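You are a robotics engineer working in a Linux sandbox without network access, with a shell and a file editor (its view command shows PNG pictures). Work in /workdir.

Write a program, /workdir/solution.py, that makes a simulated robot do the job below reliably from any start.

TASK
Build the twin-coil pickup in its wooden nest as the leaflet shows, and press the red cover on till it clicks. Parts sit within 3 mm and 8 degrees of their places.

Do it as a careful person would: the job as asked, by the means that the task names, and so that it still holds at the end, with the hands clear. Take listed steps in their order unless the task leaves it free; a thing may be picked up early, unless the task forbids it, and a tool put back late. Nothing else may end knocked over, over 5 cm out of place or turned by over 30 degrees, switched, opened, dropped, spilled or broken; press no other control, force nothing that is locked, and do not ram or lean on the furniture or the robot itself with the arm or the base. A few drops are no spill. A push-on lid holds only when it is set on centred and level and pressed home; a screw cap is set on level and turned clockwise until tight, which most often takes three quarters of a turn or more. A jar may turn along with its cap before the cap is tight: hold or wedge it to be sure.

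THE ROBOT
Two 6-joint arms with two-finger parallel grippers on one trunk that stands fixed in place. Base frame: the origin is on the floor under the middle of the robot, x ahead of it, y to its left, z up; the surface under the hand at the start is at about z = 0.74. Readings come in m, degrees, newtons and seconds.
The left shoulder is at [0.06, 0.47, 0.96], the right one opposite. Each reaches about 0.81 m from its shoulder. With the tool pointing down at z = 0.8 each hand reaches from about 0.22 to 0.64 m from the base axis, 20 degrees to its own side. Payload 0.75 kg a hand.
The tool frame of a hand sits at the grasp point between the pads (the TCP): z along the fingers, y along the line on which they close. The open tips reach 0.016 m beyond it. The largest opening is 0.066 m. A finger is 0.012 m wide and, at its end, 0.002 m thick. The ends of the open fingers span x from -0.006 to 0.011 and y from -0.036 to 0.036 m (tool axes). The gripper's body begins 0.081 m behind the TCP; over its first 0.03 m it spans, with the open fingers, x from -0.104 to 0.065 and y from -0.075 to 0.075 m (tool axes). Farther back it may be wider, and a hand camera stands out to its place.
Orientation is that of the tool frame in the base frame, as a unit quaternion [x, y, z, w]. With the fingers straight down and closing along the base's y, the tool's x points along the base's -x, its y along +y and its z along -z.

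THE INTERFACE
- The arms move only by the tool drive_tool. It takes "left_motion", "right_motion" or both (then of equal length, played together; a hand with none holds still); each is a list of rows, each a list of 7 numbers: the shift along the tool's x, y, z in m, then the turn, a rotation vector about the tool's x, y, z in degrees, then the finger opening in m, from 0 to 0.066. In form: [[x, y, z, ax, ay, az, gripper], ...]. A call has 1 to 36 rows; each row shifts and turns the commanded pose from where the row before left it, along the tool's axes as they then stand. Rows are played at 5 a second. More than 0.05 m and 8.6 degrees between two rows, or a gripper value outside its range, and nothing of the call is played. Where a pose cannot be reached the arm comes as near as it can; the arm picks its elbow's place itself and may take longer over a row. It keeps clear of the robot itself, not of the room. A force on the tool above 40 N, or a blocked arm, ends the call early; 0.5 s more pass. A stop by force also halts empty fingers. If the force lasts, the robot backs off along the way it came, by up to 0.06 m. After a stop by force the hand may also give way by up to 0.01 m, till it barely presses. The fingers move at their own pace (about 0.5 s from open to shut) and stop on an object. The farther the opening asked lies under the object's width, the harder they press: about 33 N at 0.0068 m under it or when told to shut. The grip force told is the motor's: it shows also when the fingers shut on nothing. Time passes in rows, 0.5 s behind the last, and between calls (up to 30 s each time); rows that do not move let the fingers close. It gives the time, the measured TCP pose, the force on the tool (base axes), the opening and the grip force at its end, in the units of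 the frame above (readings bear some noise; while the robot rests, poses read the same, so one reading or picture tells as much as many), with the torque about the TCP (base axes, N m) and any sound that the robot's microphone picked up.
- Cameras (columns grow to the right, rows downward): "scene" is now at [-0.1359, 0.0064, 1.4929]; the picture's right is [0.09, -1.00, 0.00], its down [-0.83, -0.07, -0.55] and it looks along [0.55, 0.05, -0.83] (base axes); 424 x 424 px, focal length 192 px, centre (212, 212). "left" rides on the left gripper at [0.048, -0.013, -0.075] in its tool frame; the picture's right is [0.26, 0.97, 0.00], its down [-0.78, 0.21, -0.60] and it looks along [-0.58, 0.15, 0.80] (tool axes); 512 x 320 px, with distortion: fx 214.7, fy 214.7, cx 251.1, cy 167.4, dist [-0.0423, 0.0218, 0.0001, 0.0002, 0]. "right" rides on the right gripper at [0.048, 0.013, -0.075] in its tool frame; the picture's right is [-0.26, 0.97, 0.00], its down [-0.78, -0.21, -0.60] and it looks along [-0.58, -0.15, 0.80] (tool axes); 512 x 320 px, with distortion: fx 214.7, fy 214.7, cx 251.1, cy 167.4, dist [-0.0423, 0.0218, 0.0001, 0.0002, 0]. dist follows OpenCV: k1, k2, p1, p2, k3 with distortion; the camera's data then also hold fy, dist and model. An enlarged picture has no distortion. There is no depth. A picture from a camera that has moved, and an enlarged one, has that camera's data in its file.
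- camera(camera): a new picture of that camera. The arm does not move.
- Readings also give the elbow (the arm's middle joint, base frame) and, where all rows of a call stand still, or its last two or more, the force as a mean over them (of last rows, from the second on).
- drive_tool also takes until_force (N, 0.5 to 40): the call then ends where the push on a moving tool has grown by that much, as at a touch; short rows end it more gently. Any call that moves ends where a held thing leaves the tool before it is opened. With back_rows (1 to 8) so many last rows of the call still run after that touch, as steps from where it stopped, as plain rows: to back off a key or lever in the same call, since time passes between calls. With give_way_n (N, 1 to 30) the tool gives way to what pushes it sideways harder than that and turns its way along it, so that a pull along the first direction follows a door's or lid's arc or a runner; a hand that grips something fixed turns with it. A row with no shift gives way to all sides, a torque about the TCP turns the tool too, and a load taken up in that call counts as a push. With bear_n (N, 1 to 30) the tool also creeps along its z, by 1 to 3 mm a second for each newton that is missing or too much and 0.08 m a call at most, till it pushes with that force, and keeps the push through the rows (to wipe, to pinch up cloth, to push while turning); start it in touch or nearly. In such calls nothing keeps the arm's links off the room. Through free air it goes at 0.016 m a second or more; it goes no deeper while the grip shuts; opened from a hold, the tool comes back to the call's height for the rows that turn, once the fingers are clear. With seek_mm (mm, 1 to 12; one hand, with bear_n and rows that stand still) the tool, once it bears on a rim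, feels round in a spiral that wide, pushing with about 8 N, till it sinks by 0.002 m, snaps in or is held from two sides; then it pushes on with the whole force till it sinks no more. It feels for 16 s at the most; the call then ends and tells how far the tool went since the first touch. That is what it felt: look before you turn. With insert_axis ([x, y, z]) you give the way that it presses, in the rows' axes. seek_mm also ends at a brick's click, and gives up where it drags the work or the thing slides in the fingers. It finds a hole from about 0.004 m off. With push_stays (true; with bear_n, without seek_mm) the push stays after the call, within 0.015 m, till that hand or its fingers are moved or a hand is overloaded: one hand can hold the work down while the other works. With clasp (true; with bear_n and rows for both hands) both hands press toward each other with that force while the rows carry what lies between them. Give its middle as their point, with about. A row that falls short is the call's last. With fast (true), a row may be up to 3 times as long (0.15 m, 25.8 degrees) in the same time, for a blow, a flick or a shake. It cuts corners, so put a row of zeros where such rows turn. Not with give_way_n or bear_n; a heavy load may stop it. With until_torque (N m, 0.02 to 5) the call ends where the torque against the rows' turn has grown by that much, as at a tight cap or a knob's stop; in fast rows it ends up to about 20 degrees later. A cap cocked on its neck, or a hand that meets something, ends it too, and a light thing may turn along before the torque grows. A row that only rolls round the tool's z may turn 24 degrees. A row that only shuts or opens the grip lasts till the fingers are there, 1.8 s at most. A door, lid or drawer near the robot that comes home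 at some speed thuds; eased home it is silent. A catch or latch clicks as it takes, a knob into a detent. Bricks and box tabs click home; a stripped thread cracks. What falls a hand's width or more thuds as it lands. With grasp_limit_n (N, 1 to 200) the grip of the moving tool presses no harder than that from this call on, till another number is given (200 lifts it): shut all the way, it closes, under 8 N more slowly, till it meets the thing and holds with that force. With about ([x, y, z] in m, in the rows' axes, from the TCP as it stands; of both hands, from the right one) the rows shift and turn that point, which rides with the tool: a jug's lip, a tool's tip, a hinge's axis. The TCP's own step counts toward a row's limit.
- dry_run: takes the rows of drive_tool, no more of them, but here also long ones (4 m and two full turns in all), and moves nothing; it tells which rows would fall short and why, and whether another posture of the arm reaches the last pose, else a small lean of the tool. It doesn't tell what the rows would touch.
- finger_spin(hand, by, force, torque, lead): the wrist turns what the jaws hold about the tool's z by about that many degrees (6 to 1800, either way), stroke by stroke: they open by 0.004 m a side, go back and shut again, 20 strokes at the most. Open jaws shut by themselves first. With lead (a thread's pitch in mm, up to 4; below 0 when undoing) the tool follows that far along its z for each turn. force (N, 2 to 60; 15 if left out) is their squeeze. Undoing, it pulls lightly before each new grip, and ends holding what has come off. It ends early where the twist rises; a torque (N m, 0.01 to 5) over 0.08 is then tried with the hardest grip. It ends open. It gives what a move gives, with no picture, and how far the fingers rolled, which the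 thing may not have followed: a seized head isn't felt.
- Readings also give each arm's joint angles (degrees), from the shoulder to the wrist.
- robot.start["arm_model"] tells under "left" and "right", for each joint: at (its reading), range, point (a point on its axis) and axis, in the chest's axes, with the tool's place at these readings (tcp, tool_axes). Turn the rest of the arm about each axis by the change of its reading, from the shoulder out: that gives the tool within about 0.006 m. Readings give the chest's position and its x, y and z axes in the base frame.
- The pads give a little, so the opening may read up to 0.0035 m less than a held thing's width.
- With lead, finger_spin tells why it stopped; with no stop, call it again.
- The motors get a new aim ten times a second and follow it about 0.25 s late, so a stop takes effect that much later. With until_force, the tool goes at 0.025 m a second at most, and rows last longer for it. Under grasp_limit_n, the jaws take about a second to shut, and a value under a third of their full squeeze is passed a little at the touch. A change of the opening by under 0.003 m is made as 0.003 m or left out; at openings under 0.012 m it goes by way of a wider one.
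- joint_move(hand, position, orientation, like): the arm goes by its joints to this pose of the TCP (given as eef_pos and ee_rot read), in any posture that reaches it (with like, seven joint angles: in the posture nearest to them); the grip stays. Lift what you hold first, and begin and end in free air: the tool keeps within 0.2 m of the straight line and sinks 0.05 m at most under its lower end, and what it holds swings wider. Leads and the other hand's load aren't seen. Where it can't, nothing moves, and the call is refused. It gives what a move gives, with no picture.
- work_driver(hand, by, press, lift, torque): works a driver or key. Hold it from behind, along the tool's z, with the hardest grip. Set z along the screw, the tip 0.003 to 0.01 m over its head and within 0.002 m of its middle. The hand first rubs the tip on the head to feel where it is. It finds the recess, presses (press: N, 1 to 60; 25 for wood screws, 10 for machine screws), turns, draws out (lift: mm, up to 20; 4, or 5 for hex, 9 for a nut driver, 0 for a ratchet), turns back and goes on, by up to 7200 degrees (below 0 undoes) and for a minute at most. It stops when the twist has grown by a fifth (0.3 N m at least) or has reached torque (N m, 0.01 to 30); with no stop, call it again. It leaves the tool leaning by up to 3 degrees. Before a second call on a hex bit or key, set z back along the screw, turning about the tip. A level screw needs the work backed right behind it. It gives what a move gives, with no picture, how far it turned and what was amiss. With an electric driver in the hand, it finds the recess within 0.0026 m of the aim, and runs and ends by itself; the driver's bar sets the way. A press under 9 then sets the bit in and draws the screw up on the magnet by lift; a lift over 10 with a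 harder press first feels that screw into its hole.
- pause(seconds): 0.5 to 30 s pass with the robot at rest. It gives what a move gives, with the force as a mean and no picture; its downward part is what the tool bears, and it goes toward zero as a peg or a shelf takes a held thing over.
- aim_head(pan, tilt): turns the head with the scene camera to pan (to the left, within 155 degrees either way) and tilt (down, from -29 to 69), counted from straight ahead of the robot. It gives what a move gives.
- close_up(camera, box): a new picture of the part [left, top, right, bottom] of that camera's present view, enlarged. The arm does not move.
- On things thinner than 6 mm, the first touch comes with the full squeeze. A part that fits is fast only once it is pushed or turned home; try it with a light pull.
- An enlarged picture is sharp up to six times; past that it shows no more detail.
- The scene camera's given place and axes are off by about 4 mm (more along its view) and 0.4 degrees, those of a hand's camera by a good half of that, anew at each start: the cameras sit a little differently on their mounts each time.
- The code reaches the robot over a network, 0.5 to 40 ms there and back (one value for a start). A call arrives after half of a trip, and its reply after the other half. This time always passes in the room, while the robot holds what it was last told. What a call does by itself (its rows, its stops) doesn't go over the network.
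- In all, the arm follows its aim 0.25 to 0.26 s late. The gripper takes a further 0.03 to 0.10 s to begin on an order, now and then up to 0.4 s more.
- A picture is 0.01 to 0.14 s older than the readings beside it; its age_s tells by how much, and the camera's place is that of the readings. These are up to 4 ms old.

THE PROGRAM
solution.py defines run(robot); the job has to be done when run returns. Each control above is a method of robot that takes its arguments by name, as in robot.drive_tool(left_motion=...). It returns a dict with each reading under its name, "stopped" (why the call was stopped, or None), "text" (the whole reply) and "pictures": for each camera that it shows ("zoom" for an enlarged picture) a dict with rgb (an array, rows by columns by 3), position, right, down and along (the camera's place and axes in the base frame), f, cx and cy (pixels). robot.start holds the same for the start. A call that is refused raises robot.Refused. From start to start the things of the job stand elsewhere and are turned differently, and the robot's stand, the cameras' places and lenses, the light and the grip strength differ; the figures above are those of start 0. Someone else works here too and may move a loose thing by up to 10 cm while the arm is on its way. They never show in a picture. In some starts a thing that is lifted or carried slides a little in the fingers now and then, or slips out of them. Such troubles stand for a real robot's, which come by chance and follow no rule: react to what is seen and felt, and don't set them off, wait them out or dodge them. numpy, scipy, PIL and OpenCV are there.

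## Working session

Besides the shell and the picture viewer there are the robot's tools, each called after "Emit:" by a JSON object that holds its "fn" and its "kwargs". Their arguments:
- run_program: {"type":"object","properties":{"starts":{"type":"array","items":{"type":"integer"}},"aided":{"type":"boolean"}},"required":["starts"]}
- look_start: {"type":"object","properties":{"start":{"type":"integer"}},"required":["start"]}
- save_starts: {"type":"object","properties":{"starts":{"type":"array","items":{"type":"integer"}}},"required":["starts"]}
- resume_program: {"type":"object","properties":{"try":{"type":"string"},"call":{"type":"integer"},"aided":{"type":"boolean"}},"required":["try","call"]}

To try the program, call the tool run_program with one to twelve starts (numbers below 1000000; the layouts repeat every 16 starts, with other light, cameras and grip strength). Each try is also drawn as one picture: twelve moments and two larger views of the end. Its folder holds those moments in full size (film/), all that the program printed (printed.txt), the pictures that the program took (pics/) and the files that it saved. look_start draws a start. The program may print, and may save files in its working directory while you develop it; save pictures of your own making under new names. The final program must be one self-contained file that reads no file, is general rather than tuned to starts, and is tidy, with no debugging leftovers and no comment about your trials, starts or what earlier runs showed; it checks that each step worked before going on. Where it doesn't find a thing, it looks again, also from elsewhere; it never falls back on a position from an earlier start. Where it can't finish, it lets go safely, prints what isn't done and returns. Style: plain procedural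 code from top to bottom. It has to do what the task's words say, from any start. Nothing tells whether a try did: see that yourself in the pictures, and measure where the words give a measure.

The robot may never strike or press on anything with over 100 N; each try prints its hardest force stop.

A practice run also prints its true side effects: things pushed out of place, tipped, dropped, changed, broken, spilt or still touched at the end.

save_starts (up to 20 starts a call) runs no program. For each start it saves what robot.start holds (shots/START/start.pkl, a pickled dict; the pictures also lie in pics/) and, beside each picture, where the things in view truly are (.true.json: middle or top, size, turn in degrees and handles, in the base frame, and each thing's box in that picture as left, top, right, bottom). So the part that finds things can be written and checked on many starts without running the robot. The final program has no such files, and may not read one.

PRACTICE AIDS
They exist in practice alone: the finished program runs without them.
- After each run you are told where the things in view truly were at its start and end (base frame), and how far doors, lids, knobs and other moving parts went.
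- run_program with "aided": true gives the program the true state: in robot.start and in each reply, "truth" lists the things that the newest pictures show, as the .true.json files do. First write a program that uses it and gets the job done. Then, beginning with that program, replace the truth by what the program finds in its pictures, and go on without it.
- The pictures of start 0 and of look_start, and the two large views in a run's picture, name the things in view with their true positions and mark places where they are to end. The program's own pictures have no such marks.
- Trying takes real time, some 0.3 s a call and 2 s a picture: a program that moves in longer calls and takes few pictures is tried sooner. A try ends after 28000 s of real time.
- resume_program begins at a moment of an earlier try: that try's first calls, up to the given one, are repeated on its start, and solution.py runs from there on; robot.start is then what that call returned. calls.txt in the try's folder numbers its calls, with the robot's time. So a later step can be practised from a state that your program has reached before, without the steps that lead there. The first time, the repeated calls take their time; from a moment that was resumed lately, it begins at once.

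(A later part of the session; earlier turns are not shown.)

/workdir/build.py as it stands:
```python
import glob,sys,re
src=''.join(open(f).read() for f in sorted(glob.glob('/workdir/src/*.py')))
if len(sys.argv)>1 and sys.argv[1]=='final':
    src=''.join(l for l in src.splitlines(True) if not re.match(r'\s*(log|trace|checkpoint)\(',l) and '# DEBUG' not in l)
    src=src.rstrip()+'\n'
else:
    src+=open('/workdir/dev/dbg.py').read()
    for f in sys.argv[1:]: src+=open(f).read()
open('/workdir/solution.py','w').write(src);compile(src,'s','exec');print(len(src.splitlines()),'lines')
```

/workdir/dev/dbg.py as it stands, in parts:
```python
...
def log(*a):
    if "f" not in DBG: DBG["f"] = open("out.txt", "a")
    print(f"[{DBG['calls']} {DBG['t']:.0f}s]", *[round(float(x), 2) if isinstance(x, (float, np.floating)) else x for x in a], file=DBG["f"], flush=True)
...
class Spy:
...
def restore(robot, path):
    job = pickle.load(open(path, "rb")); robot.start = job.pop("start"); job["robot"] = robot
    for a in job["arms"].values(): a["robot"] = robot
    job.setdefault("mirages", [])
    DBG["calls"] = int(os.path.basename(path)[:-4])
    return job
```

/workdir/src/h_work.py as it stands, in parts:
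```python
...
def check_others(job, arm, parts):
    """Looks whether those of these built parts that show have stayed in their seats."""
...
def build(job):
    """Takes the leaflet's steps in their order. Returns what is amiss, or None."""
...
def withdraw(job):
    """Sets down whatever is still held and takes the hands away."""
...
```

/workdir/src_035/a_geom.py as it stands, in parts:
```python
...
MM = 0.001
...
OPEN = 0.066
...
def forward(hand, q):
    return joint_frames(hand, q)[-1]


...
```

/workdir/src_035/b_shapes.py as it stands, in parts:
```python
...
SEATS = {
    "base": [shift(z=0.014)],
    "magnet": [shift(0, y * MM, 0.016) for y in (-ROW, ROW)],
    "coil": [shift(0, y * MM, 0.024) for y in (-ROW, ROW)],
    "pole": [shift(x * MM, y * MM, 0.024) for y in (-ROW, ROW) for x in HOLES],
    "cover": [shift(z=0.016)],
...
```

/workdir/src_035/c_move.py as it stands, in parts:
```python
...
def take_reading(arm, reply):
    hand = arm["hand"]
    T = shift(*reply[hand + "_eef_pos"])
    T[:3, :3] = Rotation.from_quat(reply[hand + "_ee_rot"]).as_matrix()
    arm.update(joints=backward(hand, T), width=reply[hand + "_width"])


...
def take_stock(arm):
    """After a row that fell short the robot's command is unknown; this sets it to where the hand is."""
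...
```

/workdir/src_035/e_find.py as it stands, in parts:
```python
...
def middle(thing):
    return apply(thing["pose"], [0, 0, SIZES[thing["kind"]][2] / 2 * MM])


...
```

```bash
cd /workdir && cat src/g_plan.py
```

```text
# ---------------------------------------------------------------- choosing a grasp
# A grasp gives the tool's pose in the part's frame; the fingers close along the part's y. At a positive
# lean the camera is above the fingers. A rough grasp only serves to put a part somewhere handier.

def grasp(width, x, z, lean, cost=0.0, y=0.0, yaw=0.0, roll=0.0, rough=False):
    """The fingers' lowest corner lies z mm above the part's underside."""
    lean, yaw, roll = lean * DEG, yaw * DEG, roll * DEG
    z += 5 * abs(np.sin(lean)) * (abs(lean) < 1.1) + width / 2 * abs(np.tan(roll))
    tool = shift(x * MM, y * MM, z * MM) @ turn(2, yaw) @ turn(0, roll) @ turn(1, np.pi + lean) @ shift(*-TIP)
    tag = np.round([width, x, y, lean / DEG, yaw / DEG, roll / DEG])  # DEBUG
    return {"tag": tag, "tool": tool, "width": width * MM / np.cos(roll), "cost": cost, "rough": rough}  # DEBUG
    return {"tool": tool, "width": width * MM / np.cos(roll), "cost": cost, "rough": rough}


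def skew_grasps(width, places, z):
    """Rough grasps that reach farther, because the hand need not be square to the part."""
    return [grasp(width, x, z, lean, abs(x) / 30 + (roll / 10) ** 2 + (yaw / 10) ** 2, 0, yaw, roll, True)
            for x, lean, yaw, roll in lattice(places, [-52, -35, 20, 35, 43], [-13, 0, 13], [-12, -6, 0, 6, 12])]


LEANS = range(-35, 45, 5)
GRASPS = {  # the base is held by its pins
    "base": [grasp(27, x, 9, lean) for x in (-PIN, PIN) for lean in LEANS]
    + [grasp(3.8, PIN, 9, lean, 2, y, yaw, rough=True)
       for y in (-ROW, ROW) for yaw in range(0, 360, 15) for lean in (0, 15, 30)],
    "magnet": [grasp(12, x, z, lean, abs(x) / 8 + z - 3.2)
               for x in (0, -8, 8, -16, 16) for z in (3.2, 4.4) for lean in LEANS]
    + skew_grasps(12, (-20, 0, 20), 1.5),
    "coil": [grasp(21.9, x, 8.5, lean, abs(x) / 7) for x in (0, -8, 8, -16, 16) for lean in LEANS]
    + skew_grasps(21.9, (-20, 0, 20), 2),
    "pole": [grasp(9.4, 0, 9.5, lean) for lean in range(-55, 60, 5)]
    + [grasp(9.4, 0, 10.6, lean, rough=True) for lean in (65, 75, 90, 105, 115)],
    "cover": [grasp(51.9, x, 9, lean, abs(x) / 15) for x in (0, -12, 12, -24, 24) for lean in LEANS]
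    + skew_grasps(51.9, (-10, 0, 10), 3),
}
TOUCHES = [grasp(0, 0, 0, lean, yaw=yaw) for lean, yaw in lattice(range(-55, 50, 5), range(0, 360, 15))]
ASPECTS = {kind: [turn(2, 0), turn(2, np.pi)] for kind in SEATS}  # the turns that leave a part looking the same
ASPECTS["pole"] = [end @ turn(2, a * DEG) for end in (np.eye(4), END_OVER) for a in range(0, 360, 15)]
DEPTHS = {"base": 0.0047, "magnet": 0.004, "coil": 0.0137, "pole": 0.014, "cover": 0.022}  # how far each goes in
GAPS = [(14 * MM, 0.0), (9 * MM, 0.5), (5.5 * MM, 2.0)]  # how much wider than the part the fingers open, and the cost
RELEASE = 3.5 * MM  # how much wider than the part the fingers open in the nest
SWINGS = {kind: (140 if kind == "pole" else 100) * DEG for kind in SEATS}  # how far each may turn on its way aside


def height_maps(job, but=None):
    heights = height_map(job, but)
    return [widen(heights, margin * MM) for margin in (0, 1, 2, 4)]


def posture_cost(arm, tool):
    """How badly a pose suits the arm and its camera, counting its failures there."""
    if tool[2, 2] > -0.5 or abs(tool[2, 1]) > 0.33:
        return np.inf
    joints = joints_for(arm, tool)
    if room(joints) < 1.5 * DEG:
        return np.inf
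    sight = np.arccos(unit(tool[:3, :3] @ (arm["mount"][:3, 3] - TIP))[2])
    strain = (max(0, 60 - joints[2] / DEG) / 12) ** 2 + (max(0, 30 - joints[4] / DEG) / 10) ** 2
    failures = sum(distance(T, tool) < 0.015 and np.abs(T - tool).max() < 0.2 for T in arm["failed"])
    return strain + (sight / 0.6) ** 2 + 8 * tool[2, 1] ** 2 + failures ** 2


def squeeze_cost(job, maps, points):
    """How close the points come to other things."""
    for heights, cost in zip(maps[::-1], (0, 1, 3, 8)):
        if overlap(job, heights, points) <= 0:
            return cost
    return np.inf


def best_pick(job, arm, thing, hold, maps):
    """The cheapest way to take a thing with this grasp: cost, aspect and opening."""
    best = (np.inf, None, None)
    for aspect in ASPECTS[thing["kind"]]:
        tool = thing["pose"] @ aspect @ hold["tool"]
        posture = posture_cost(arm, tool) + hold["cost"]
        for gap, cost in GAPS:
            if posture + cost < best[0]:
                opening = min(OPEN, hold["width"] + gap)
                cost += posture + squeeze_cost(job, maps, apply(tool, hand_points(hold["width"], opening)))
                best = min(best, (cost, aspect, opening), key=lambda b: b[0])
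    return best


def hand_stop(job, heights, tool, width):
    """How far above this pose the hand has to stay."""
    return max(0, overlap(job, heights, apply(tool, hand_points(width, width + RELEASE))))


def best_place(job, arm, aspects, target, hold, maps, depth):
    """The cheapest way to put a part down with this grasp: cost and aspect."""
    costs = [1.5 * posture_cost(arm, target @ aspect @ hold["tool"]) for aspect in aspects]
    best = (np.inf, None)
    for k in np.argsort(costs):
        tool = target @ aspects[k] @ hold["tool"]
        if costs[k] < best[0] and hand_stop(job, maps[1], tool, hold["width"]) <= 0.45 * depth:
            tight = hand_stop(job, maps[3], tool, hold["width"]) > 0.9 * depth
            best = min(best, (costs[k] + 2 * tight, aspects[k]), key=lambda b: b[0])
    return best


def endings(job, kind, seats, maps):
    """Every arm and grasp that can bring this kind of part to one of the seats."""
    plans = []
    for hand, arm in job["arms"].items():
        seat = max(seats, key=lambda s: s[1, 3] + SIDE[hand] * s[0, 3])
        for hold in [hold for hold in GRASPS[kind] if not hold["rough"]]:
            cost, aspect = best_place(job, arm, ASPECTS[kind], job["nest"] @ seat, hold, maps, DEPTHS[kind])
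            if aspect is not None:
                plans.append({"hand": hand, "hold": hold, "cost": cost, "seat": seat,
                              "target": job["nest"] @ seat @ aspect})
    return sorted(plans, key=lambda p: p["cost"] + p["hold"]["cost"])


def plan_direct(job, thing, plans, maps, limit=np.inf):
    """The cheapest of the plans with a pick put before it, or None."""
    best = None
    for plan in plans:
        if plan["cost"] + plan["hold"]["cost"] < limit:
            cost, aspect, opening = best_pick(job, job["arms"][plan["hand"]], thing, plan["hold"], maps)
            if cost + plan["cost"] < limit:
                limit = cost + plan["cost"]
                best = dict(plan, cost=limit, thing=thing, aspect=aspect, opening=opening)
    return best


def free_spots(job, thing, maps):
    """Poses on the bare mat with room round them: upright before lying, and the nearest first."""
    heights, points = widen(maps[0], 0.016), part_points(thing["kind"])
    spots = [job["nest"] @ shift(x, y) for x, y in lattice(np.arange(-0.19, 0.2, 0.02), np.arange(-0.13, 0.14, 0.02))]
    spots = sorted([T for T in spots if distance(T, thing["pose"]) > 0.02], key=lambda T: distance(T, thing["pose"]))
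    poses = [T @ turn(2, a * DEG) for T in spots for a in (0, 30, 150, 60, 120, 90)]
    if thing["kind"] == "pole":
        poses = spots + [T @ POLE_LYING for T in poses]
    return [T for T in poses if overlap(job, heights, apply(T, points)) < MM]


def plan_aside(job, thing, plans, maps):
    """A plan that puts the thing on the mat where it is easy to take again, or None."""
    kind = thing["kind"]
    picks = [(*best_pick(job, arm, thing, hold, maps), arm, hold)
             for arm in job["arms"].values() for hold in GRASPS[kind]]
    picks = sorted([p for p in picks if np.isfinite(p[0])], key=lambda p: p[0])[:6]
    if not picks or not plans:
        return None
    for target in free_spots(job, thing, maps):
        for cost, aspect, opening, arm, hold in picks:
            ends = [T for T in ASPECTS[kind] if angle_between(thing["pose"] @ aspect, target @ T) < SWINGS[kind]]
            more, end = best_place(job, arm, ends, target, hold, maps, 0)
            if more < cost + 4:
                limit = plans[0]["cost"] + (3 if target[2, 2] > 0.5 else 7)
                onward = plan_direct(job, dict(thing, pose=target), plans, maps, limit)
                if onward:
                    return {"hand": arm["hand"], "hold": hold, "cost": cost + onward["cost"] + 5, "seat": None,
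                            "target": target @ end, "thing": thing, "aspect": aspect, "opening": opening}
                break
    return None


def fingertip_pose(arm, spot):
    """The handiest pose in which the shut fingertips rest on a spot."""
    tools = [shift(*spot) @ hold["tool"] for hold in TOUCHES]
    return min(tools, key=lambda T: posture_cost(arm, T) + 10 * T[2, 2])


def plan_drag(job, thing, maps):
    """A plan that slides a long part over the free mat with a fingertip, toward an arm if it can; or None."""
    kind, pose, plans = thing["kind"], thing["pose"], []
    spots = lattice([HOLES[0], HOLES[-1]], [-ROW, ROW] if kind in ("base", "cover") else [0], [SIZES[kind][2]]) * MM
    for hand, arm in job["arms"].items():
        for spot in apply(pose, spots):
            tool = fingertip_pose(arm, spot)
            body = np.vstack([apply(pose, part_points(kind)), apply(tool, hand_points(0))])
            inward = unit(np.array([0.06, 0.47 * SIDE[hand], spot[2]]) - spot)
            for swing in np.arange(-150, 181, 30) * DEG:
                way = apply(turn(2, swing), 0.045 * inward)
                if all(overlap(job, maps[0], body + part * way) < 2 * MM for part in (0.3, 0.6, 0.9, 1.2)):
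                    pushing = way @ (spot - middle(thing)) < 0
                    plans.append({"hand": hand, "thing": thing, "tool": tool, "way": way,
                                  "cost": posture_cost(arm, tool) + 3 * abs(swing) + 3 * pushing})
    return min([p for p in plans if np.isfinite(p["cost"])], key=lambda p: p["cost"], default=None)


def neighbours(job, thing, margin):
    """The other loose things that lie over this one or within a margin of it, the highest first."""
    own = widen(height_map(dict(job, things=[thing])) - height_map(dict(job, things=[])), margin)
    shadows = [apply(t["pose"], part_points(t["kind"])) * [1, 1, 0] + [0, 0, TABLE] for t in job["things"]]
    near = [t for t, shadow in zip(job["things"], shadows) if t is not thing and overlap(job, own, shadow) > MM]
    return sorted(near, key=lambda t: -middle(t)[2])


def urgency(job, thing):
    """What lies in the nest comes first, then what stands upright and is seen best."""
    in_nest = np.all(np.abs(apply(inverse(job["nest"]), middle(thing))[:2]) < [0.06, 0.035])
    return 2 * in_nest + upright(thing) + thing["worth"]


def make_plan(job, kind, seats):
    """What to move next so as to fill one of the seats, or None."""
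    options = []
    for thing in sorted([t for t in job["things"] if t["kind"] == kind], key=lambda t: -urgency(job, t)):
        maps = height_maps(job, thing)
        riders = [t for t in neighbours(job, thing, MM)
                  if t["kind"] == "pole" and middle(t)[2] > middle(thing)[2] + 5 * MM]
        plans = endings(job, kind, seats, maps)
        plan = None if riders else plan_direct(job, thing, plans, maps)
        if plan and plan["cost"] < plans[0]["cost"] + 7:
            return plan
        options.append((thing, maps, plans, plan, riders))
    for thing, maps, plans, plan, riders in options:
        found = [p for p in (plan, None if riders else plan_aside(job, thing, plans, maps)) if p]
        if found:
            return min(found, key=lambda p: p["cost"])
        for other in riders or neighbours(job, thing, 0.02):
            maps = height_maps(job, other)
            plan = plan_aside(job, other, endings(job, other["kind"], SEATS[other["kind"]], maps), maps)
            if plan:
                return plan
    drags = (plan_drag(job, thing, maps) for thing, maps, *_ in options if kind != "pole")
    return next(filter(None, drags), None)
```

```bash
cd /workdir; sed -n 185,204p runs/035_start1009/calls.txt | cut -c1-170; ls runs/035_start1009/ck; ls runs | tail -8; cat src/f_look.py | sed -n 1,150p
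```

```text
185 350.8 s drive_tool
186 354.3 s drive_tool
187 354.3 s close_up
188 355.2 s drive_tool
189 356.1 s drive_tool
190 357.0 s drive_tool
191 357.9 s drive_tool
192 358.8 s drive_tool
193 359.8 s drive_tool
194 360.6 s drive_tool
195 361.9 s drive_tool
196 363.1 s drive_tool
197 363.1 s close_up
198 368.0 s drive_tool
199 368.0 s close_up
200 368.9 s drive_tool
201 369.8 s drive_tool
202 370.7 s drive_tool
203 371.6 s drive_tool
204 372.5 s drive_tool
197.pkl
035_start1012
035_start1013
035_start1014
035_start1015
037_start1009
038_start1009
039_start1009
040_start1009


# ---------------------------------------------------------------- keeping the hand clear
# The job is a dict with the robot, its arms, the nest's pose, the loose things and those that are built in.

MAP_CORNER, MAP_SHAPE = np.array([-0.42, -0.34]), (720, 900)
STAND_FRONT, STAND_HEIGHT = 0.195, 0.135


def fixed_solids(job):
    return [(SHAPES[kind], job["nest"] @ at) for kind, at in FIXTURES.items()] + solids_of(job["built"])


def all_solids(job, but=None):
    return fixed_solids(job) + solids_of([t for t in job["things"] if t is not but])


def height_map(job, but=None):
    """How high things stand, for each mm round the nest, with room for the mat's neighbours and the robot."""
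    heights = np.zeros(MAP_SHAPE, np.float32)
    boxes = [box for form, at in all_solids(job, but) for box in apply(inverse(job["nest"]) @ at, box_corners(form))]
    for box in sorted(boxes, key=lambda b: b[:, 2].max()):
        outline_cells = np.round((box[:, :2] - MAP_CORNER) / MM).astype(np.int32)
        cv2.fillConvexPoly(heights, cv2.convexHull(outline_cells), float(box[:, 2].max()))
    x, y = np.arange(MAP_SHAPE[1]) * MM + MAP_CORNER[0], np.arange(MAP_SHAPE[0])[:, None] * MM + MAP_CORNER[1]
    beside = 0.06 * ((x < -0.255) & (y < 0.03)) + 0.04 * ((x < -0.3) & (y >= 0.03)) + 0.035 * (x > 0.345)
    ends = np.maximum(2.5 * (-0.225 - y), STAND_HEIGHT * (job["nest"][0, 3] - y < STAND_FRONT))
    return np.maximum(heights, np.maximum(beside, ends)).astype(np.float32)


def widen(heights, margin):
    size = 2 * round(margin / MM) + 1
    kernel = cv2.getStructuringElement(cv2.MORPH_ELLIPSE if size < 12 else cv2.MORPH_RECT, (size, size))
    return cv2.dilate(heights, kernel)


def overlap(job, heights, points):
    """How far the lowest of the points lies under the map."""
    local = apply(inverse(job["nest"]), points)
    cells = np.clip(np.round((local[:, :2] - MAP_CORNER) / MM).astype(int), 0, [MAP_SHAPE[1] - 1, MAP_SHAPE[0] - 1])
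    return np.max(heights[cells[:, 1], cells[:, 0]] - local[:, 2])


@lru_cache(maxsize=64)
def hand_points(*openings):
    """Points on the fingers, their rail, the camera and its bracket."""
    points = [lattice([-30, 30], np.linspace(-75, 75, 15), [-81]),
              lattice([42, 66], np.linspace(-35, 35, 7), [-72, -97])]
    for x, z in [(-112, -116), (-103, -94), (-93, -99), (-82, -104)]:
        points.append(lattice([x], np.linspace(-21, 21, 6), [z]))
    for opening in openings:
        for z in (16, 14, 12, 9, 6, 2, -3, -9, -16, -24, -34):
            out = opening / 2 / MM + 8.75 - 0.45 * z
            points.append(lattice(np.linspace(0.35 * z - 6.9, 12.2 - 0.22 * z, 5), [-out, out], [z]))
        points.append(lattice([-25, 0, 30], [-opening / 2 / MM - 26, opening / 2 / MM + 26], [-42]))
    return np.vstack(points) * MM


def part_points(kind):
    length, width, height = SIZES[kind]
    return lattice(np.linspace(-length, length, 9) / 2, np.linspace(-width, width, 5) / 2, [0, height]) * MM


def travel(job, arm, goal, margin=0.012):
    """Goes to a pose by way of a height that clears everything. Tells whether it got there."""
    body = hand_points(arm["width"], arm["opening"])
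    if arm["held"]:
        body = np.vstack([body, apply(arm["held"]["pose"], part_points(arm["held"]["kind"]))])
    heights = np.maximum(widen(height_map(job), 0.02), 0.028)
    start, end = arm["joints"], joints_for(arm, goal)
    count = 2 + int(np.linalg.norm((end - start) * [3, 3, 2, 1, 1.3, 1]) / (7 * DEG))
    poses = [tool_pose(arm, q) for q in np.linspace(start, end, count)]
    needs = [max(0, overlap(job, heights, apply(T, body)) + margin) for T in poses]
    lifts = ndimage.maximum_filter1d(needs, 3, output=float)
    lifts[-1] = max(lifts[-1], 0.012)
    raised = [shift(z=lift) @ T for lift, T in zip(lifts, poses)]
    across = [joints_for(arm, T) for T in raised[:1] + raised + raised[-1:]]
    up, down = straight(arm, poses[0], raised[0], 0.015), straight(arm, raised[-1], goal, 0.01)
    return follow(arm, up + across + down, rest=1)


def park(arm):
    """Takes the hand up and aside, out of the scene camera's view."""
    home = backward(arm["hand"], shift(0.3, 0.47 * SIDE[arm["hand"]], 1.0) @ turn(1, np.pi))
    if np.abs(arm["joints"] - home)[:3].max() > 10 * DEG:
        here = tool_pose(arm)
        path = straight(arm, here, shift(z=max(0, TABLE + 0.13 - here[2, 3])) @ here)
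        home[5] = np.clip(path[-1][5], -2, 2)
        follow(arm, path + list(np.linspace(path[-1], home, 14)))


def call_up(job, hand):
    """Gives one arm the table to itself."""
    park(job["arms"][OTHER[hand]])
    return job["arms"][hand]


# ---------------------------------------------------------------- taking pictures

OPPONENT = np.array([[0.33, 0.34, 0.33], [1, -1, 0], [-0.5, -0.5, 1]], np.float32)
WIDE = [64, 0, 448, 240]


def make_view(picture, pose):
    rgb = picture["rgb"].astype(np.float32)
    return {"rgb": rgb, "colour": cv2.GaussianBlur(rgb @ OPPONENT.T, (0, 0), 0.6), "f": picture["f"], "maps": {},
            "centre": np.array([picture["cx"], picture["cy"]]) - 0.5, "pose": pose, "fingers": np.zeros((0, 6, 4))}


def box_around(picture, pose, points):
    """The part of a camera's full picture that shows these points."""
    size = np.array(picture["rgb"].shape[1::-1])
    uv = project({"pose": pose, "f": picture["f"], "centre": [picture["cx"], picture["cy"]]}, points)[0]
    low, high = np.clip(uv.min(axis=0), 0, size), np.clip(uv.max(axis=0), 0, size)
    half = size / 2 * max(np.max((high - low) / size), 1 / 6)
    centre = np.clip((low + high) / 2, half, size - half)
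    return [int(round(v)) for v in np.r_[centre - half, centre + half]]


def scene_view(job, points):
    box = box_around(job["scene"], job["scene pose"], points)
    return make_view(job["robot"].close_up(camera="scene", box=box)["pictures"]["zoom"], job["scene pose"])


def eye_of(arm):
    """The camera's true pose in the tool's frame."""
    return to_pose(arm["errors"][12:]) @ arm["mount"]


def anchor(arm, view):
    """Puts a hand's view where the arm's errors say it was taken from."""
    view["tool"] = tool_pose(arm, view["joints"])
    view["pose"] = view["tool"] @ eye_of(arm)
    view["fingers"] = finger_planes(view["width"]) @ inverse(view["tool"])
    return view


def hand_view(arm, points=None):
    robot, hand = arm["robot"], arm["hand"]
    box = WIDE if points is None else box_around(robot.start["pictures"][hand], tool_pose(arm) @ eye_of(arm), points)
    reply = robot.close_up(camera=hand, box=box)
    picture = reply["pictures"]["zoom"]
    arm["heard"] += reply["text"]
    arm["joints"] = backward(hand, camera_pose(picture) @ inverse(arm["mount"]))
    return anchor(arm, dict(make_view(picture, None), joints=arm["joints"], width=arm["width"]))


def tinted(job, view):
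    """Adds the view's colours as counted from the mat's, and the pixels that the fingers leave clear."""
    colours = tint(cv2.GaussianBlur(view["rgb"], (0, 0), 0.8))
```

```bash
cd /workdir && cat > /tmp/rec.py <<'EOF'

def run(robot):
    robot = Spy(robot); now = robot.start
    job = restore(robot, '/workdir/runs/035_start1009/ck/197.pkl')
    r = robot.pause(seconds=0.5)
    for arm in job["arms"].values():
        take_reading(arm, r)
        arm["command"] = forward(arm["hand"], arm["joints"])
        arm["opening"] = OPEN; arm["held"] = None
    take_stock(job["arms"]["left"])
    log([(t["kind"], middle(t) / MM) for t in job["things"]])
    others = [t for t in job["built"] if t["kind"] in ("magnet", "coil")]
    job["built"].append({"kind": "pole", "pose": job["nest"] @ SEATS["pole"][7]})
    log("pole seat", job["built"][-1]["pose"][:3, 3])
    check_others(job, job["arms"]["left"], others)
    print(build(job))
    withdraw(job)
EOF
python3 build.py /tmp/rec.py
```

```text
1788 lines
```

Emit:
{"fn": "resume_program", "kwargs": {"try": "035_start1009", "call": 197}}

```text
start 1009: the program ran to its end; ended at 1049 s after 207 calls; force stops 0; side effects: none; picture: runs/041_start1009/film.png
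truly, at the start (base frame, m): green pickup base middle [0.312, 0.178, 0.752], turned 143.0 degrees; grey bar magnet middle [0.363, -0.001, 0.744], turned 68.0 degrees; wound coil middle [0.417, -0.194, 0.747], turned -90.0 degrees; grey bar magnet middle [0.354, -0.211, 0.744], turned -97.0 degrees; wound coil middle [0.532, -0.228, 0.747], turned 162.0 degrees; steel pole piece middle [0.562, 0.192, 0.75], turned -31.0 degrees; steel pole piece middle [0.497, -0.008, 0.745], turned 80.0 degrees; steel pole piece middle [0.354, -0.117, 0.75], turned -140.0 degrees; steel pole piece middle [0.616, 0.059, 0.75], turned 62.0 degrees; steel pole piece middle [0.373, -0.205, 0.745], turned 80.0 degrees; steel pole piece middle [0.586, 0.025, 0.75], turned 106.0 degrees; red pickup cover middle [0.568, -0.104, 0.754], turned 92.0 degrees; silver knurled nut middle [0.325, 0.255, 0.744], turned -90.0 degrees; silver knurled nut middle [0.385, 0.255, 0.744], turned -90.0 degrees; red tape gun middle [0.439, -0.378, 0.769], turned 5.0 degrees; silver knurled nut middle [0.445, 0.255, 0.744], turned -90.0 degrees
truly, at the end (base frame, m): green pickup base middle [0.381, -0.074, 0.767], turned -22.0 degrees; grey bar magnet middle [0.386, -0.064, 0.763], turned 157.0 degrees; wound coil middle [0.32, -0.144, 0.747], turned 29.0 degrees; grey bar magnet middle [0.378, -0.085, 0.76], turned 158.0 degrees; wound coil middle [0.441, -0.162, 0.747], turned 180.0 degrees; steel pole piece middle [0.36, -0.165, 0.745], turned -60.0 degrees; steel pole piece middle [0.328, -0.075, 0.751], turned 136.0 degrees; steel pole piece middle [0.373, -0.205, 0.745], turned 80.0 degrees; red pickup cover middle [0.568, -0.104, 0.754], turned 92.0 degrees; tapered control panel middle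 [0.32, 0.4, 0.751], turned -90.0 degrees; brown carton left bottom flap middle [0.328, -0.565, 0.748], turned to 0.0 degrees (shut 90.0, open 0.0); brown carton front bottom flap middle [0.324, -0.595, 0.742], turned to 0.0 degrees (shut 90.0, open 0.0); brown carton left wall middle [0.415, -0.565, 0.748], turned to 2.0 degrees (shut 90.0, open 0.0); red tape gun middle [0.439, -0.378, 0.769], turned 5.0 degrees; brown carton left top flap middle [0.502, -0.565, 0.748], turned to 0.0 degrees (shut 90.0, open 0.0); brown carton back bottom flap middle [0.324, -0.755, 0.751], turned to 0.0 degrees (shut 90.0, open 0.0)
truly, parts that move: brown carton left bottom flap turns from 90 (shut) to 0 (open) degrees: 0 at the start, 0 to 0 on the way, 0 at the end; brown carton front bottom flap turns from 90 (shut) to 0 (open) degrees: 0 at the start, 0 to 0 on the way, 0 at the end; brown carton left wall turns from 90 (shut) to 0 (open) degrees: 2 at the start, 2 to 2 on the way, 2 at the end; brown carton left top flap turns from 90 (shut) to 0 (open) degrees: 0 at the start, 0 to 0 on the way, 0 at the end; brown carton front top flap turns from 90 (shut) to 0 (open) degrees: 0 at the start, 0 to 0 on the way, 0 at the end; brown carton back bottom flap turns from 90 (shut) to 0 (open) degrees: 0 at the start, 0 to 0 on the way, 0 at the end
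a magnet could not be fitted
```

View /workdir/runs/041_start1009/film.png

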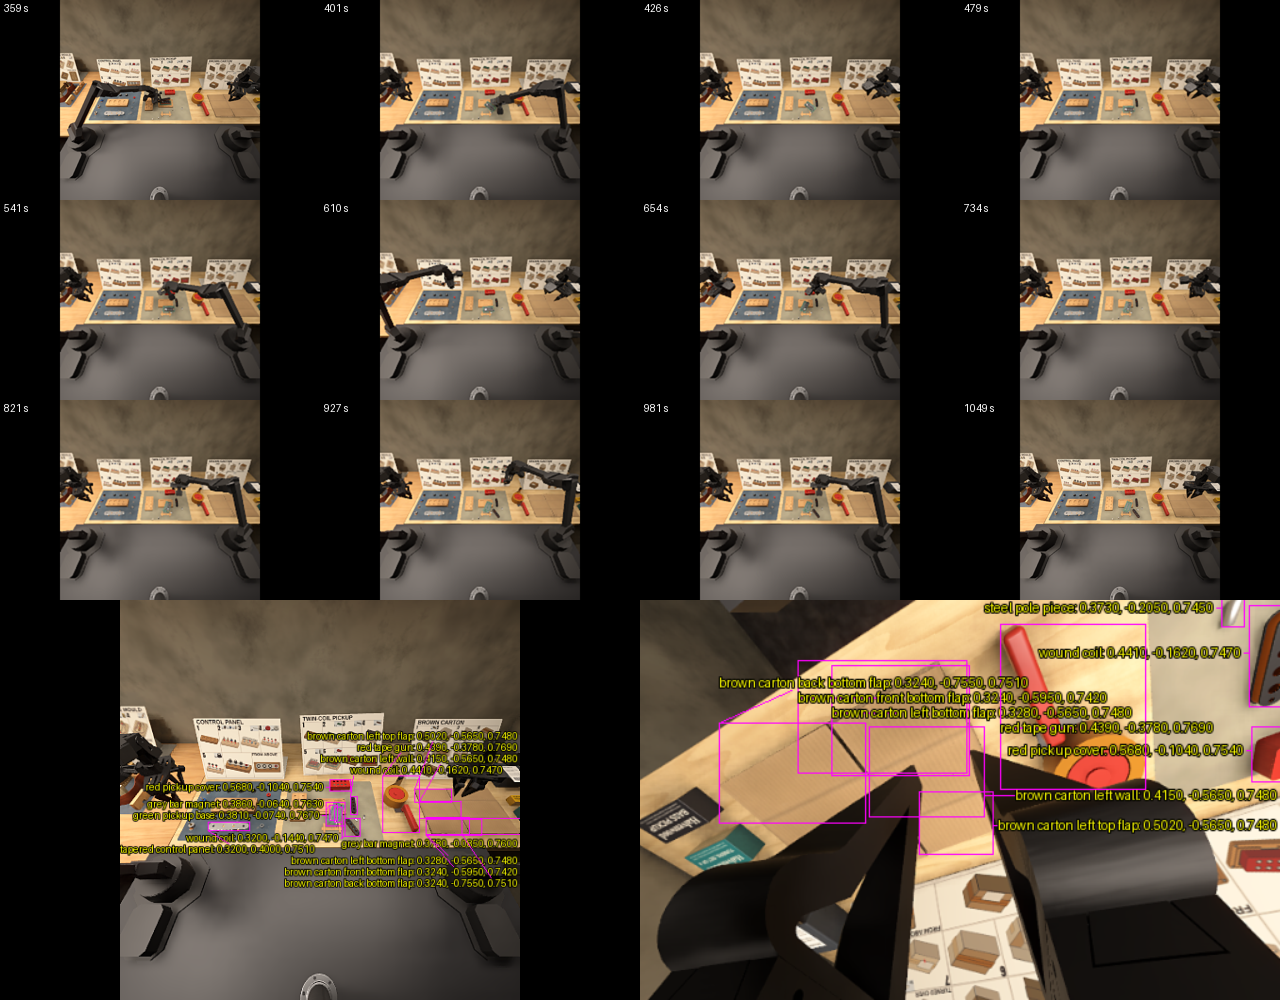

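```bash
cd /workdir && grep -v "step" runs/041_start1009/out.txt | sed 's/  */ /g' | cut -c1-200 | head -120
```

```text
[199 365s] [('cover', array([ 573.63, -101.41, 754.01])), ('pole', array([592.08, 27.03, 750.61])), ('pole', array([ 359.81, -114.71, 750.6 ])), ('pole', array([ 379. , -202.85, 744.7 ])), ('pole', ar
[199 365s] pole seat [ 0.42 -0.02 0.76]
[200 365s] other coil 0.96 162
[200 365s] other coil 0.37 166
[202 366s] seat base 0.7 [ 0.7 -0.21 0.11 0.01 0.02 0.04]
[202 366s] after coil 0.69 [-0.5 -3.53 6.64 4.89 6.76 3.71]
[204 368s] seat base 0.79 [ 0.95 -0.4 0.03 0. -0. -0.03]
[204 368s] after coil 0.96 [ 0.1 -3.89 8.24 1.39 5.75 4.25]
[204 368s] CHECKPOINT
[205 373s] PLAN coil [451. -52. 779.] right [22. 0. 0. 30. 0. 0.] cost 5.4 aside
[208 383s] check coil 0.98 [ 0.42 -0.21 0.38 0.05 0.04 -0.28]
[212 387s] grip 0.39 width 21.5 [ 0.25 -0.02 -0.39] [-0.05 -0.12 -0.19 0.1 -0.04 -0.48]
[224 408s] put down True [-1.75 -1.36 0.01 -0.75 0.17 -0.14] 21.5
[227 410s] CHECKPOINT
[229 415s] dropped doubtful magnet [396.73 -97.79 766.98] 0.51
[232 415s] dropped doubtful pole [ 394.75 -123.84 744.71] 0.59
[232 415s] survey [('cov', [574, -101, 754], 0.99), ('coi', [447, -160, 747], 0.97), ('pol', [592, 27, 751], 0.86), ('mag', [373, -97, 744], 0.58), ('pol', [379, -203, 745], 0.81), ('pol', [335, -102,
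[232 415s] CHECKPOINT
[232 415s] PLAN pole [ 335. -102. 745.] right [ 9. 0. 0. -50. 0. 0.] cost 8.82 aside
[235 441s] check pole 0.58 [ 0.02 -6.07 -5.51 -0.87 0. -0. ]
[235 441s] CHECKPOINT
[235 441s] PLAN pole [ 343. -102. 745.] right [ 9. 0. 0. 105. 0. 0.] cost 11.87 aside
[237 446s] check pole 0.66 [0.01 0.66 4.61 0.71 0. 0. ]
[237 446s] CHECKPOINT
[237 446s] PLAN pole [340. -99. 745.] right [ 9. 0. 0. 50. 0. 0.] cost 11.81 aside
[240 456s] check pole 0.44 [ 0.06 5.48 -6.35 -3.93 -0. -0. ]
[244 460s] dropped doubtful magnet [360.81 -70.67 744.77] 0.51
[245 460s] dropped doubtful pole [358.42 -37.47 758.38] 0.53
[245 460s] survey [('cov', [574, -101, 754], 0.99), ('coi', [447, -160, 747], 0.97), ('pol', [333, -103, 745], 0.91), ('pol', [592, 27, 751], 0.91), ('mag', [390, -82, 744], 0.58), ('pol', [379, -203,
[245 460s] CHECKPOINT
[248 460s] dropped doubtful magnet [357.06 -70.22 744.25] 0.5
[249 460s] dropped doubtful pole [657.41 79.81 744.71] 0.51
[249 460s] survey [('cov', [574, -101, 754], 0.99), ('coi', [447, -160, 747], 0.97), ('pol', [592, 27, 751], 0.91), ('mag', [390, -82, 744], 0.58), ('pol', [333, -103, 745], 0.88), ('pol', [379, -203,
[252 504s] by hand [ 603.63 -101.42 754. ] 10
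[256 520s] by hand [556.17 117.3 740. ] 10
[260 541s] by hand [556.21 -22.7 740. ] 10
[262 548s] by hand [ 556.25 -182.7 740. ] 10
[264 555s] dropped doubtful magnet [390.46 -82.44 744.4 ] 0.58
[264 555s] dropped doubtful coil [353.93 -81.31 756.28] 0.66
[264 555s] dropped doubtful pole [357.42 -51.47 773.43] 0.66
[264 555s] by hand [436.21 -52.73 740. ] 10
[264 555s] CHECKPOINT
[270 580s] dragged [ 4.84 16.25 -12.6 1.73 1.11 -0.73]
[273 587s] dropped doubtful magnet [355.11 -92.77 744.66] 0.55
[276 587s] dropped doubtful pole [387.78 -54.02 744.71] 0.52
[276 587s] survey [('cov', [574, -101, 754], 0.99), ('coi', [447, -160, 747], 0.97), ('pol', [379, -203, 745], 0.77), ('pol', [592, 27, 751], 0.91), ('mag', [387, -78, 744], 0.62), ('pol', [333, -103,
[276 587s] CHECKPOINT
[281 622s] dragged [-9.42 5.33 -7.74 1.55 0.88 -1.02]
[287 630s] survey [('cov', [574, -101, 754], 0.99), ('coi', [447, -160, 747], 0.97), ('mag', [407, -32, 747], 0.93), ('mag', [393, -31, 767], 0.94), ('pol', [592, 27, 751], 0.9), ('pol', [658, 80, 745
[287 630s] CHECKPOINT
[294 665s] dragged [ -3.52 -13.64 -2.72 -2.05 1.09 -1.13]
[297 671s] dropped doubtful magnet [399.73 -87.06 743.97] 0.53
[299 671s] dropped doubtful magnet [400.43 -87.27 743.74] 0.53
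[300 671s] dropped doubtful pole [657.39 79.86 744.71] 0.5
[300 671s] survey [('cov', [574, -101, 754], 0.99), ('coi', [447, -160, 747], 0.97), ('pol', [592, 27, 751], 0.9), ('mag', [390, -51, 744], 0.94), ('pol', [379, -203, 745], 0.75), ('pol', [584, -10, 7
[300 671s] CHECKPOINT
[300 671s] PLAN pole [339. -73. 751.] left [ 9. 0. 0. 25. 0. 0.] cost 5.15 aside
[303 700s] check pole 0.68 [ 1.7 -7.23 0.01 0.01 0. 0. ]
[303 700s] CHECKPOINT
[303 700s] PLAN pole [346. -71. 751.] left [ 9. 0. 0. 25. 0. 0.] cost 5.15 aside
[306 714s] check pole 0.71 [ 1.24 -0.67 0.02 0.01 0. 0. ]
[308 715s] grip 19.32 width 24.1 [ -1.92 1.05 -19.32] [ -1.92 1.05 -19.32 0.56 0.75 0.03]
[309 716s] CHECKPOINT
[309 716s] PLAN pole [347. -70. 751.] left [ 9. 0. 0. 25. 0. 0.] cost 5.15 aside
[312 728s] check pole 0.41 [-2.26 -5.23 0.01 0. -0. 0. ]
[316 734s] dropped doubtful magnet [410.78 -98.17 745.12] 0.52
[317 734s] survey [('cov', [574, -101, 754], 0.99), ('coi', [447, -160, 747], 0.97), ('pol', [592, 27, 751], 0.91), ('pol', [657, 80, 745], 0.51), ('mag', [397, -58, 744], 0.84), ('pol', [379, -203, 7
[317 734s] CHECKPOINT
[320 734s] dropped doubtful magnet [413.62 -99.01 744.88] 0.51
[321 734s] survey [('cov', [574, -101, 754], 0.99), ('coi', [447, -160, 747], 0.97), ('pol', [592, 27, 751], 0.91), ('mag', [397, -57, 744], 0.89), ('pol', [379, -203, 745], 0.75), ('pol', [584, -10, 
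[324 776s] by hand [ 603.63 -101.41 754. ] 9
[328 793s] by hand [556.17 117.3 740. ] 9
[332 814s] by hand [556.21 -22.7 740. ] 9
[334 821s] by hand [ 556.25 -182.7 740. ] 9
[336 828s] by hand [436.21 -52.73 740. ] 12
[336 828s] CHECKPOINT
[336 828s] PLAN coil [380. -81. 766.] right [22. 0. 0. 10. 0. 0.] cost 5.18 aside
[338 837s] check coil 0.87 [-2.06 -3.07 3.74 -6.17 1.48 1.31]
[338 837s] CHECKPOINT
[338 837s] PLAN coil [382. -79. 770.] right [22. 0. 0. 40. 0. 0.] cost 5.19 aside
[340 846s] check coil 0.72 [-0.53 2.84 0.65 4.41 0.07 -0.63]
[344 849s] grip -0.01 width 21.1 [0.04 1.23 0.01] [-0.03 0.45 0.02 -2.91 0.58 0.03]
[353 861s] put down True [-0.63 -0.48 0.21 -0.15 -0.33 -0.08] 21.1
[356 863s] CHECKPOINT
[357 868s] PLAN pole [359. -70. 779.] left [ 9. 0. 0. 25. 0. 0.] cost 5.15 aside
[360 880s] check pole 0.37 [ 6.68 -6.5 -0.03 0. 0. 0. ]
[362 885s] dropped doubtful base [391.51 -72.08 756.37] 0.73
[364 885s] dropped doubtful base [391.34 -72.12 756.61] 0.71
[365 885s] dropped doubtful pole [583.91 -14.05 744.71] 0.65
[365 885s] survey [('cov', [574, -101, 754], 0.99), ('coi', [447, -160, 747], 0.97), ('mag', [404, -63, 746], 0.98), ('mag', [394, -85, 746], 0.97), ('pol', [332, -102, 745], 0.75), ('pol', [336, -74,
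[365 885s] CHECKPOINT
[366 885s] dropped doubtful base [391.32 -72.06 756.62] 0.75
[368 885s] dropped doubtful base [391.31 -72.11 756.69] 0.72
[369 885s] dropped doubtful pole [277.81 10.97 750.6 ] 0.65
[369 885s] survey [('cov', [574, -101, 754], 0.99), ('coi', [447, -160, 747], 0.97), ('mag', [404, -63, 746], 0.98), ('mag', [394, -85, 746], 0.97), ('pol', [333, -103, 745], 0.82), ('pol', [336, -74,
[372 930s] by hand [ 603.63 -101.41 754.01] 12
[376 949s] by hand [556.17 117.3 740. ] 12
[380 972s] by hand [556.21 -22.7 740. ] 12
[382 981s] by hand [ 556.25 -182.7 740. ] 12
[384 990s] dropped doubtful base [389.78 -71.63 763.07] 0.63
[384 990s] by hand [436.21 -52.73 740. ] 14
[384 990s] CHECKPOINT
[384 990s] PLAN pole [ 337. -101. 745.] right [ 9. 0. 0. 115. 0. 0.] cost 10.36 aside
[387 1025s] check pole 0.75 [-0.06 2.44 -1.23 -1.24 -0. -0. ]
[392 1030s] grip 0.31 width 8.1 [-0.57 0. -0.31] [-0.64 -0.23 -0.13 -0.3 -0.07 -0.04]
[400 1042s] put down True [-0.89 1.22 0.28 -0.65 -0.3 0.11] 8.1
```

```bash
cd /workdir; ls runs/041_start1009/dbg | head -14; ls runs/041_start1009/pics | head -30; cat dev/pm.py; cat dev/show.py | head -40
```

```text
001_202_seat_base.pkl
002_202_after_coil.pkl
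003_204_seat_base.pkl
004_204_after_coil.pkl
005_208_check_coil.pkl
006_225_aside_coil.pkl
007_229_survey.pkl
008_230_survey.pkl
009_231_survey.pkl
010_232_survey.pkl
011_235_check_pole.pkl
012_237_check_pole.pkl
013_240_check_pole.pkl
014_242_survey.pkl
232_zoom.json
232_zoom.png
235_zoom.json
235_zoom.png
237_zoom.json
237_zoom.png
239_zoom.json
239_zoom.png
244_zoom.json
244_zoom.png
262_zoom.json
262_zoom.png
266_zoom.json
266_zoom.png
267_zoom.json
267_zoom.png
268_zoom.json
268_zoom.png
269_zoom.json
269_zoom.png
273_zoom.json
273_zoom.png
275_zoom.json
275_zoom.png
279_zoom.json
279_zoom.png
281_zoom.json
281_zoom.png
282_zoom.json
282_zoom.png
import sys
from PIL import Image,ImageDraw
d,sc,cols=sys.argv[1],float(sys.argv[2]),int(sys.argv[3]);ks=sys.argv[4:]
w,h=int(512*sc),int(320*sc);W=Image.new('RGB',(w*cols,h*((len(ks)+cols-1)//cols)))
for i,k in enumerate(ks):
    m=Image.open(f'/workdir/runs/{d}/pics/{int(k):03d}_zoom.png').convert('RGB');m=m.resize((int(m.width*h/m.height),h));ImageDraw.Draw(m).text((3,3),k,fill=(255,255,0));W.paste(m,(w*(i%cols),h*(i//cols)))
W.save('/tmp/m.png')
exec(open('/workdir/dev/off.py').read())
def loadtrace(f):
    d=pickle.load(open(f,'rb'));v=d['view'];rgb=cv2.imdecode(v['png'],1).astype(np.float32)
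    v.update(rgb=rgb,colour=cv2.GaussianBlur(rgb@OPPONENT.T,(0,0),0.6),maps={})
    for k in('group','screens'): d[k]=[(SHAPES[f] if isinstance(f,str) else f,a) for f,a in d[k]]
    return d
def panel(f,s=1,d=None,dots=True):
    d=d or loadtrace(f);v=d['view']
    im=cv2.resize(v['rgb'][:,:,::-1].astype(np.uint8),None,fx=s,fy=s,interpolation=cv2.INTER_AREA if s<1 else cv2.INTER_CUBIC)
    if d['group'] and dots: draw(v,d['group'],d['pose'],im,screens=d['screens'],s=s)
    cv2.putText(im,f.split('/')[-3].split('start')[-1]+':'+f.split('/')[-1][:-4]+f" {d['share']:.2f}",(2,12),0,.45,(255,0,255));return im
def sheet(ims,cols,out='/tmp/m.png'):
    H,W=max(i.shape[0] for i in ims),max(i.shape[1] for i in ims)
    ims=[cv2.copyMakeBorder(i,0,H-i.shape[0],0,W-i.shape[1],0) for i in ims];ims+=[ims[0]*0]*(-len(ims)%cols)
    cv2.imwrite(out,np.vstack([np.hstack(ims[k:k+cols]) for k in range(0,len(ims),cols)]))
if __name__=='__main__' and sys.argv[0].endswith('show.py'):
    # show.py run scale cols patterns...
    fs=sorted(f for p in sys.argv[4:] for f in glob.glob(f'/workdir/runs/{sys.argv[1]}/dbg/'+(f'{int(p):03d}_*' if p.isdigit() else f'*{p}*')))
    sheet([panel(f,float(sys.argv[2])) for f in fs],int(sys.argv[3]))
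```

```bash
cd /workdir && python3 dev/pm.py 041_start1009 1 3 237 239 244 262 266 267
```

```text
(no output)
```

View /tmp/m.png

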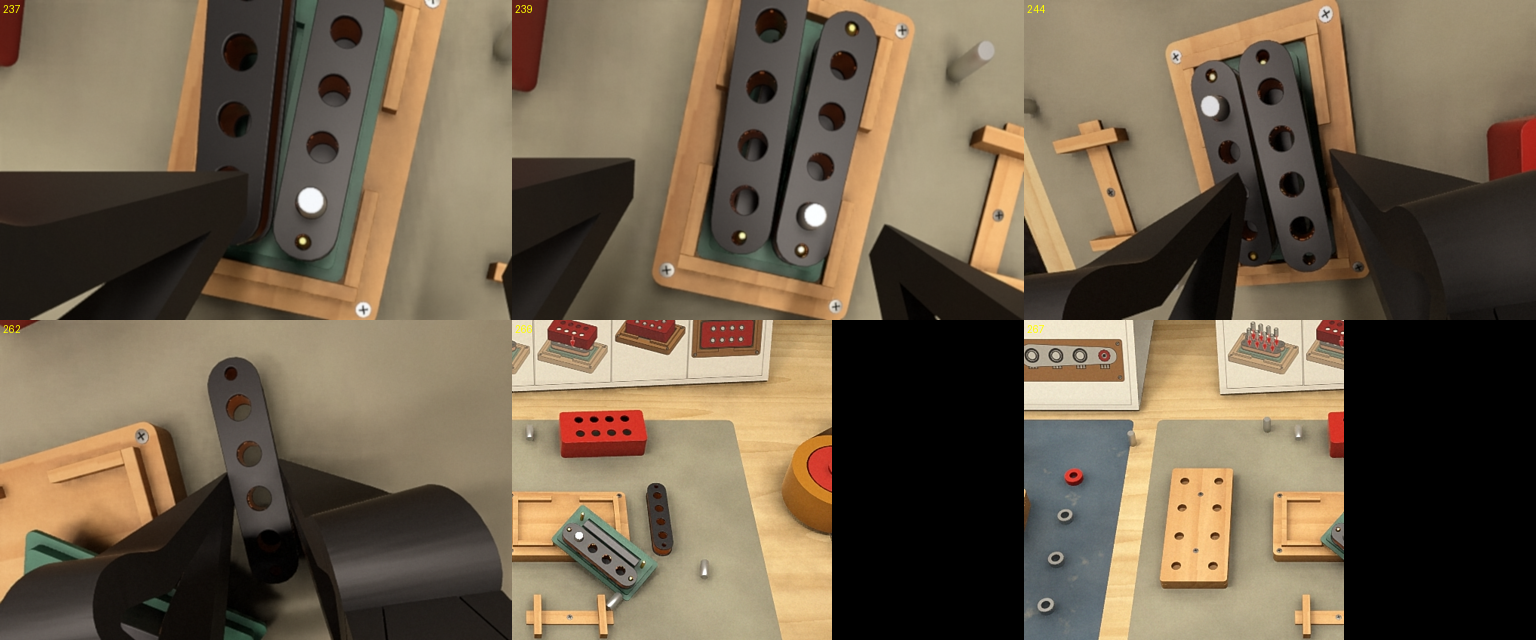

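```bash
cd /workdir && head -22 runs/041_start1009/calls.txt; sed -n 195,218p runs/041_start1009/calls.txt; ls runs/041_start1009/ck | head -30; cat src/a_geom.py | sed -n 1,121p
```

```text
1 3.5 s drive_tool
2 7.1 s drive_tool
3 8.2 s aim_head
4 8.2 s camera
5 8.2 s close_up
6 8.8 s close_up
7 11.6 s close_up
8 14.7 s close_up
9 17.2 s close_up
10 27.7 s drive_tool
11 30.6 s drive_tool
12 30.6 s close_up
13 36.2 s drive_tool
14 36.2 s close_up
15 42.3 s drive_tool
16 42.3 s close_up
17 50.0 s drive_tool
18 57.7 s drive_tool
19 58.4 s drive_tool
20 58.4 s close_up
21 62.8 s drive_tool
22 62.8 s close_up
195 361.9 s drive_tool
196 363.1 s drive_tool
197 363.1 s close_up
198 364.1 s pause
199 364.8 s joint_move
200 364.8 s close_up
201 366.4 s drive_tool
202 366.4 s close_up
203 368.1 s drive_tool
204 368.1 s close_up
205 373.0 s drive_tool
206 380.9 s drive_tool
207 383.0 s drive_tool
208 383.0 s close_up
209 384.0 s drive_tool
210 384.9 s drive_tool
211 385.8 s drive_tool
212 386.7 s drive_tool
213 394.6 s drive_tool
214 398.7 s drive_tool
215 399.7 s drive_tool
216 400.6 s drive_tool
217 401.5 s drive_tool
218 402.4 s drive_tool
204.pkl
227.pkl
232.pkl
235.pkl
237.pkl
245.pkl
264.pkl
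276.pkl
287.pkl
300.pkl
303.pkl
309.pkl
317.pkl
336.pkl
338.pkl
356.pkl
365.pkl
384.pkl
"""Builds the twin-coil pickup: base, two magnets, two coils, eight pole pieces and the cover.

Things are found by colour and measured by fitting their edges to the pictures. The hand cameras
also teach the program where the fingers truly are. Lengths are in m, poses are 4 x 4 matrices.
"""
from contextlib import suppress
from functools import lru_cache

import cv2
import numpy as np
from scipy import ndimage
from scipy.optimize import least_squares, linprog
from scipy.spatial.transform import Rotation

MM = 0.001
DEG = np.pi / 180
TABLE = 0.74
OPEN = 0.066
SIDE = {"left": 1.0, "right": -1.0}
OTHER = {"left": "right", "right": "left"}


# ---------------------------------------------------------------- poses

def shift(x=0.0, y=0.0, z=0.0):
    T = np.eye(4)
    T[:3, 3] = x, y, z
    return T


def turn(axis, angle):
    """Rotation about axis 0, 1 or 2."""
    T = np.eye(4)
    i, j = (axis + 1) % 3, (axis + 2) % 3
    T[i, i] = T[j, j] = np.cos(angle)
    T[j, i] = np.sin(angle)
    T[i, j] = -T[j, i]
    return T


def inverse(T):
    U = np.eye(4)
    U[:3, :3] = T[:3, :3].T
    U[:3, 3] = -T[:3, 3] @ T[:3, :3]
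    return U


def to_pose(twist):
    """Pose from a shift and a rotation vector."""
    T = shift(*twist[:3])
    T[:3, :3] = cv2.Rodrigues(np.array(twist[3:], float))[0]
    return T


def to_twist(T):
    return np.r_[T[:3, 3], Rotation.from_matrix(T[:3, :3]).as_rotvec()]


def apply(T, points):
    return np.asarray(points) @ T[:3, :3].T + T[:3, 3]


def unit(v):
    return v / (np.linalg.norm(v, axis=-1, keepdims=True) + 1e-12)


def lattice(*axes):
    """Every combination of the values, one to a row."""
    return np.stack(np.meshgrid(*axes), axis=-1).reshape(-1, len(axes))


def yaw_of(T):
    return np.arctan2(T[1, 0], T[0, 0])


def tilt_of(T):
    return np.arccos(np.clip(T[2, 2], -1, 1))


def distance(A, B):
    return np.linalg.norm(A[:3, 3] - B[:3, 3])


def angle_between(A, B):
    return np.arccos(np.clip((np.sum(A[:3, :3] * B[:3, :3]) - 1) / 2, -1, 1))


# ---------------------------------------------------------------- the arms' kinematics

ELBOW_OFFSET, UPPER_ARM, FOREARM, HAND = 0.05955, 0.3, 0.3, 0.1997


def joint_frames(hand, q):
    """The frame behind each of the six joints, and last that of the tool."""
    s = -SIDE[hand]
    links = [shift(0.06, 0.47 * SIDE[hand], 0.96) @ turn(2, s * q[0]), turn(1, q[1]),
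             shift(ELBOW_OFFSET, 0, UPPER_ARM) @ turn(1, q[2]), shift(z=FOREARM) @ turn(2, s * q[3]),
             turn(1, q[4]), turn(2, s * q[5]), shift(z=HAND)]
    frames = links[:1]
    for link in links[1:]:
        frames.append(frames[-1] @ link)
    return frames


def forward(hand, q):
    return joint_frames(hand, q)[-1]


def backward(hand, T, reach=0.605):
    """Joint angles for a tool pose. If that is out of reach, the wrist keeps its height and stays short of it."""
    s = -SIDE[hand]
    w = T[:3, 3] - HAND * T[:3, 2] - [0.06, 0.47 * SIDE[hand], 0.96]
    w[:2] *= min(1, np.sqrt(reach ** 2 - w[2] ** 2) / np.linalg.norm(w[:2]))
    a, b, d = np.hypot(ELBOW_OFFSET, UPPER_ARM), FOREARM, np.linalg.norm(w)
    crank = np.arctan2(ELBOW_OFFSET, UPPER_ARM)
    waist = np.arctan2(w[1], w[0])
    shoulder = np.arccos(w[2] / d) - np.arccos((a * a + d * d - b * b) / (2 * a * d)) - crank
    elbow = np.pi - np.arccos((a * a + b * b - d * d) / (2 * a * b)) + crank
    M = (turn(2, waist) @ turn(1, shoulder + elbow))[:3, :3].T @ T[:3, :3]
    return np.array([s * waist, shoulder, elbow, s * np.arctan2(M[1, 2], M[0, 2]),
                     np.arccos(np.clip(M[2, 2], -1, 1)), s * np.arctan2(M[2, 1], -M[2, 0])])
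```

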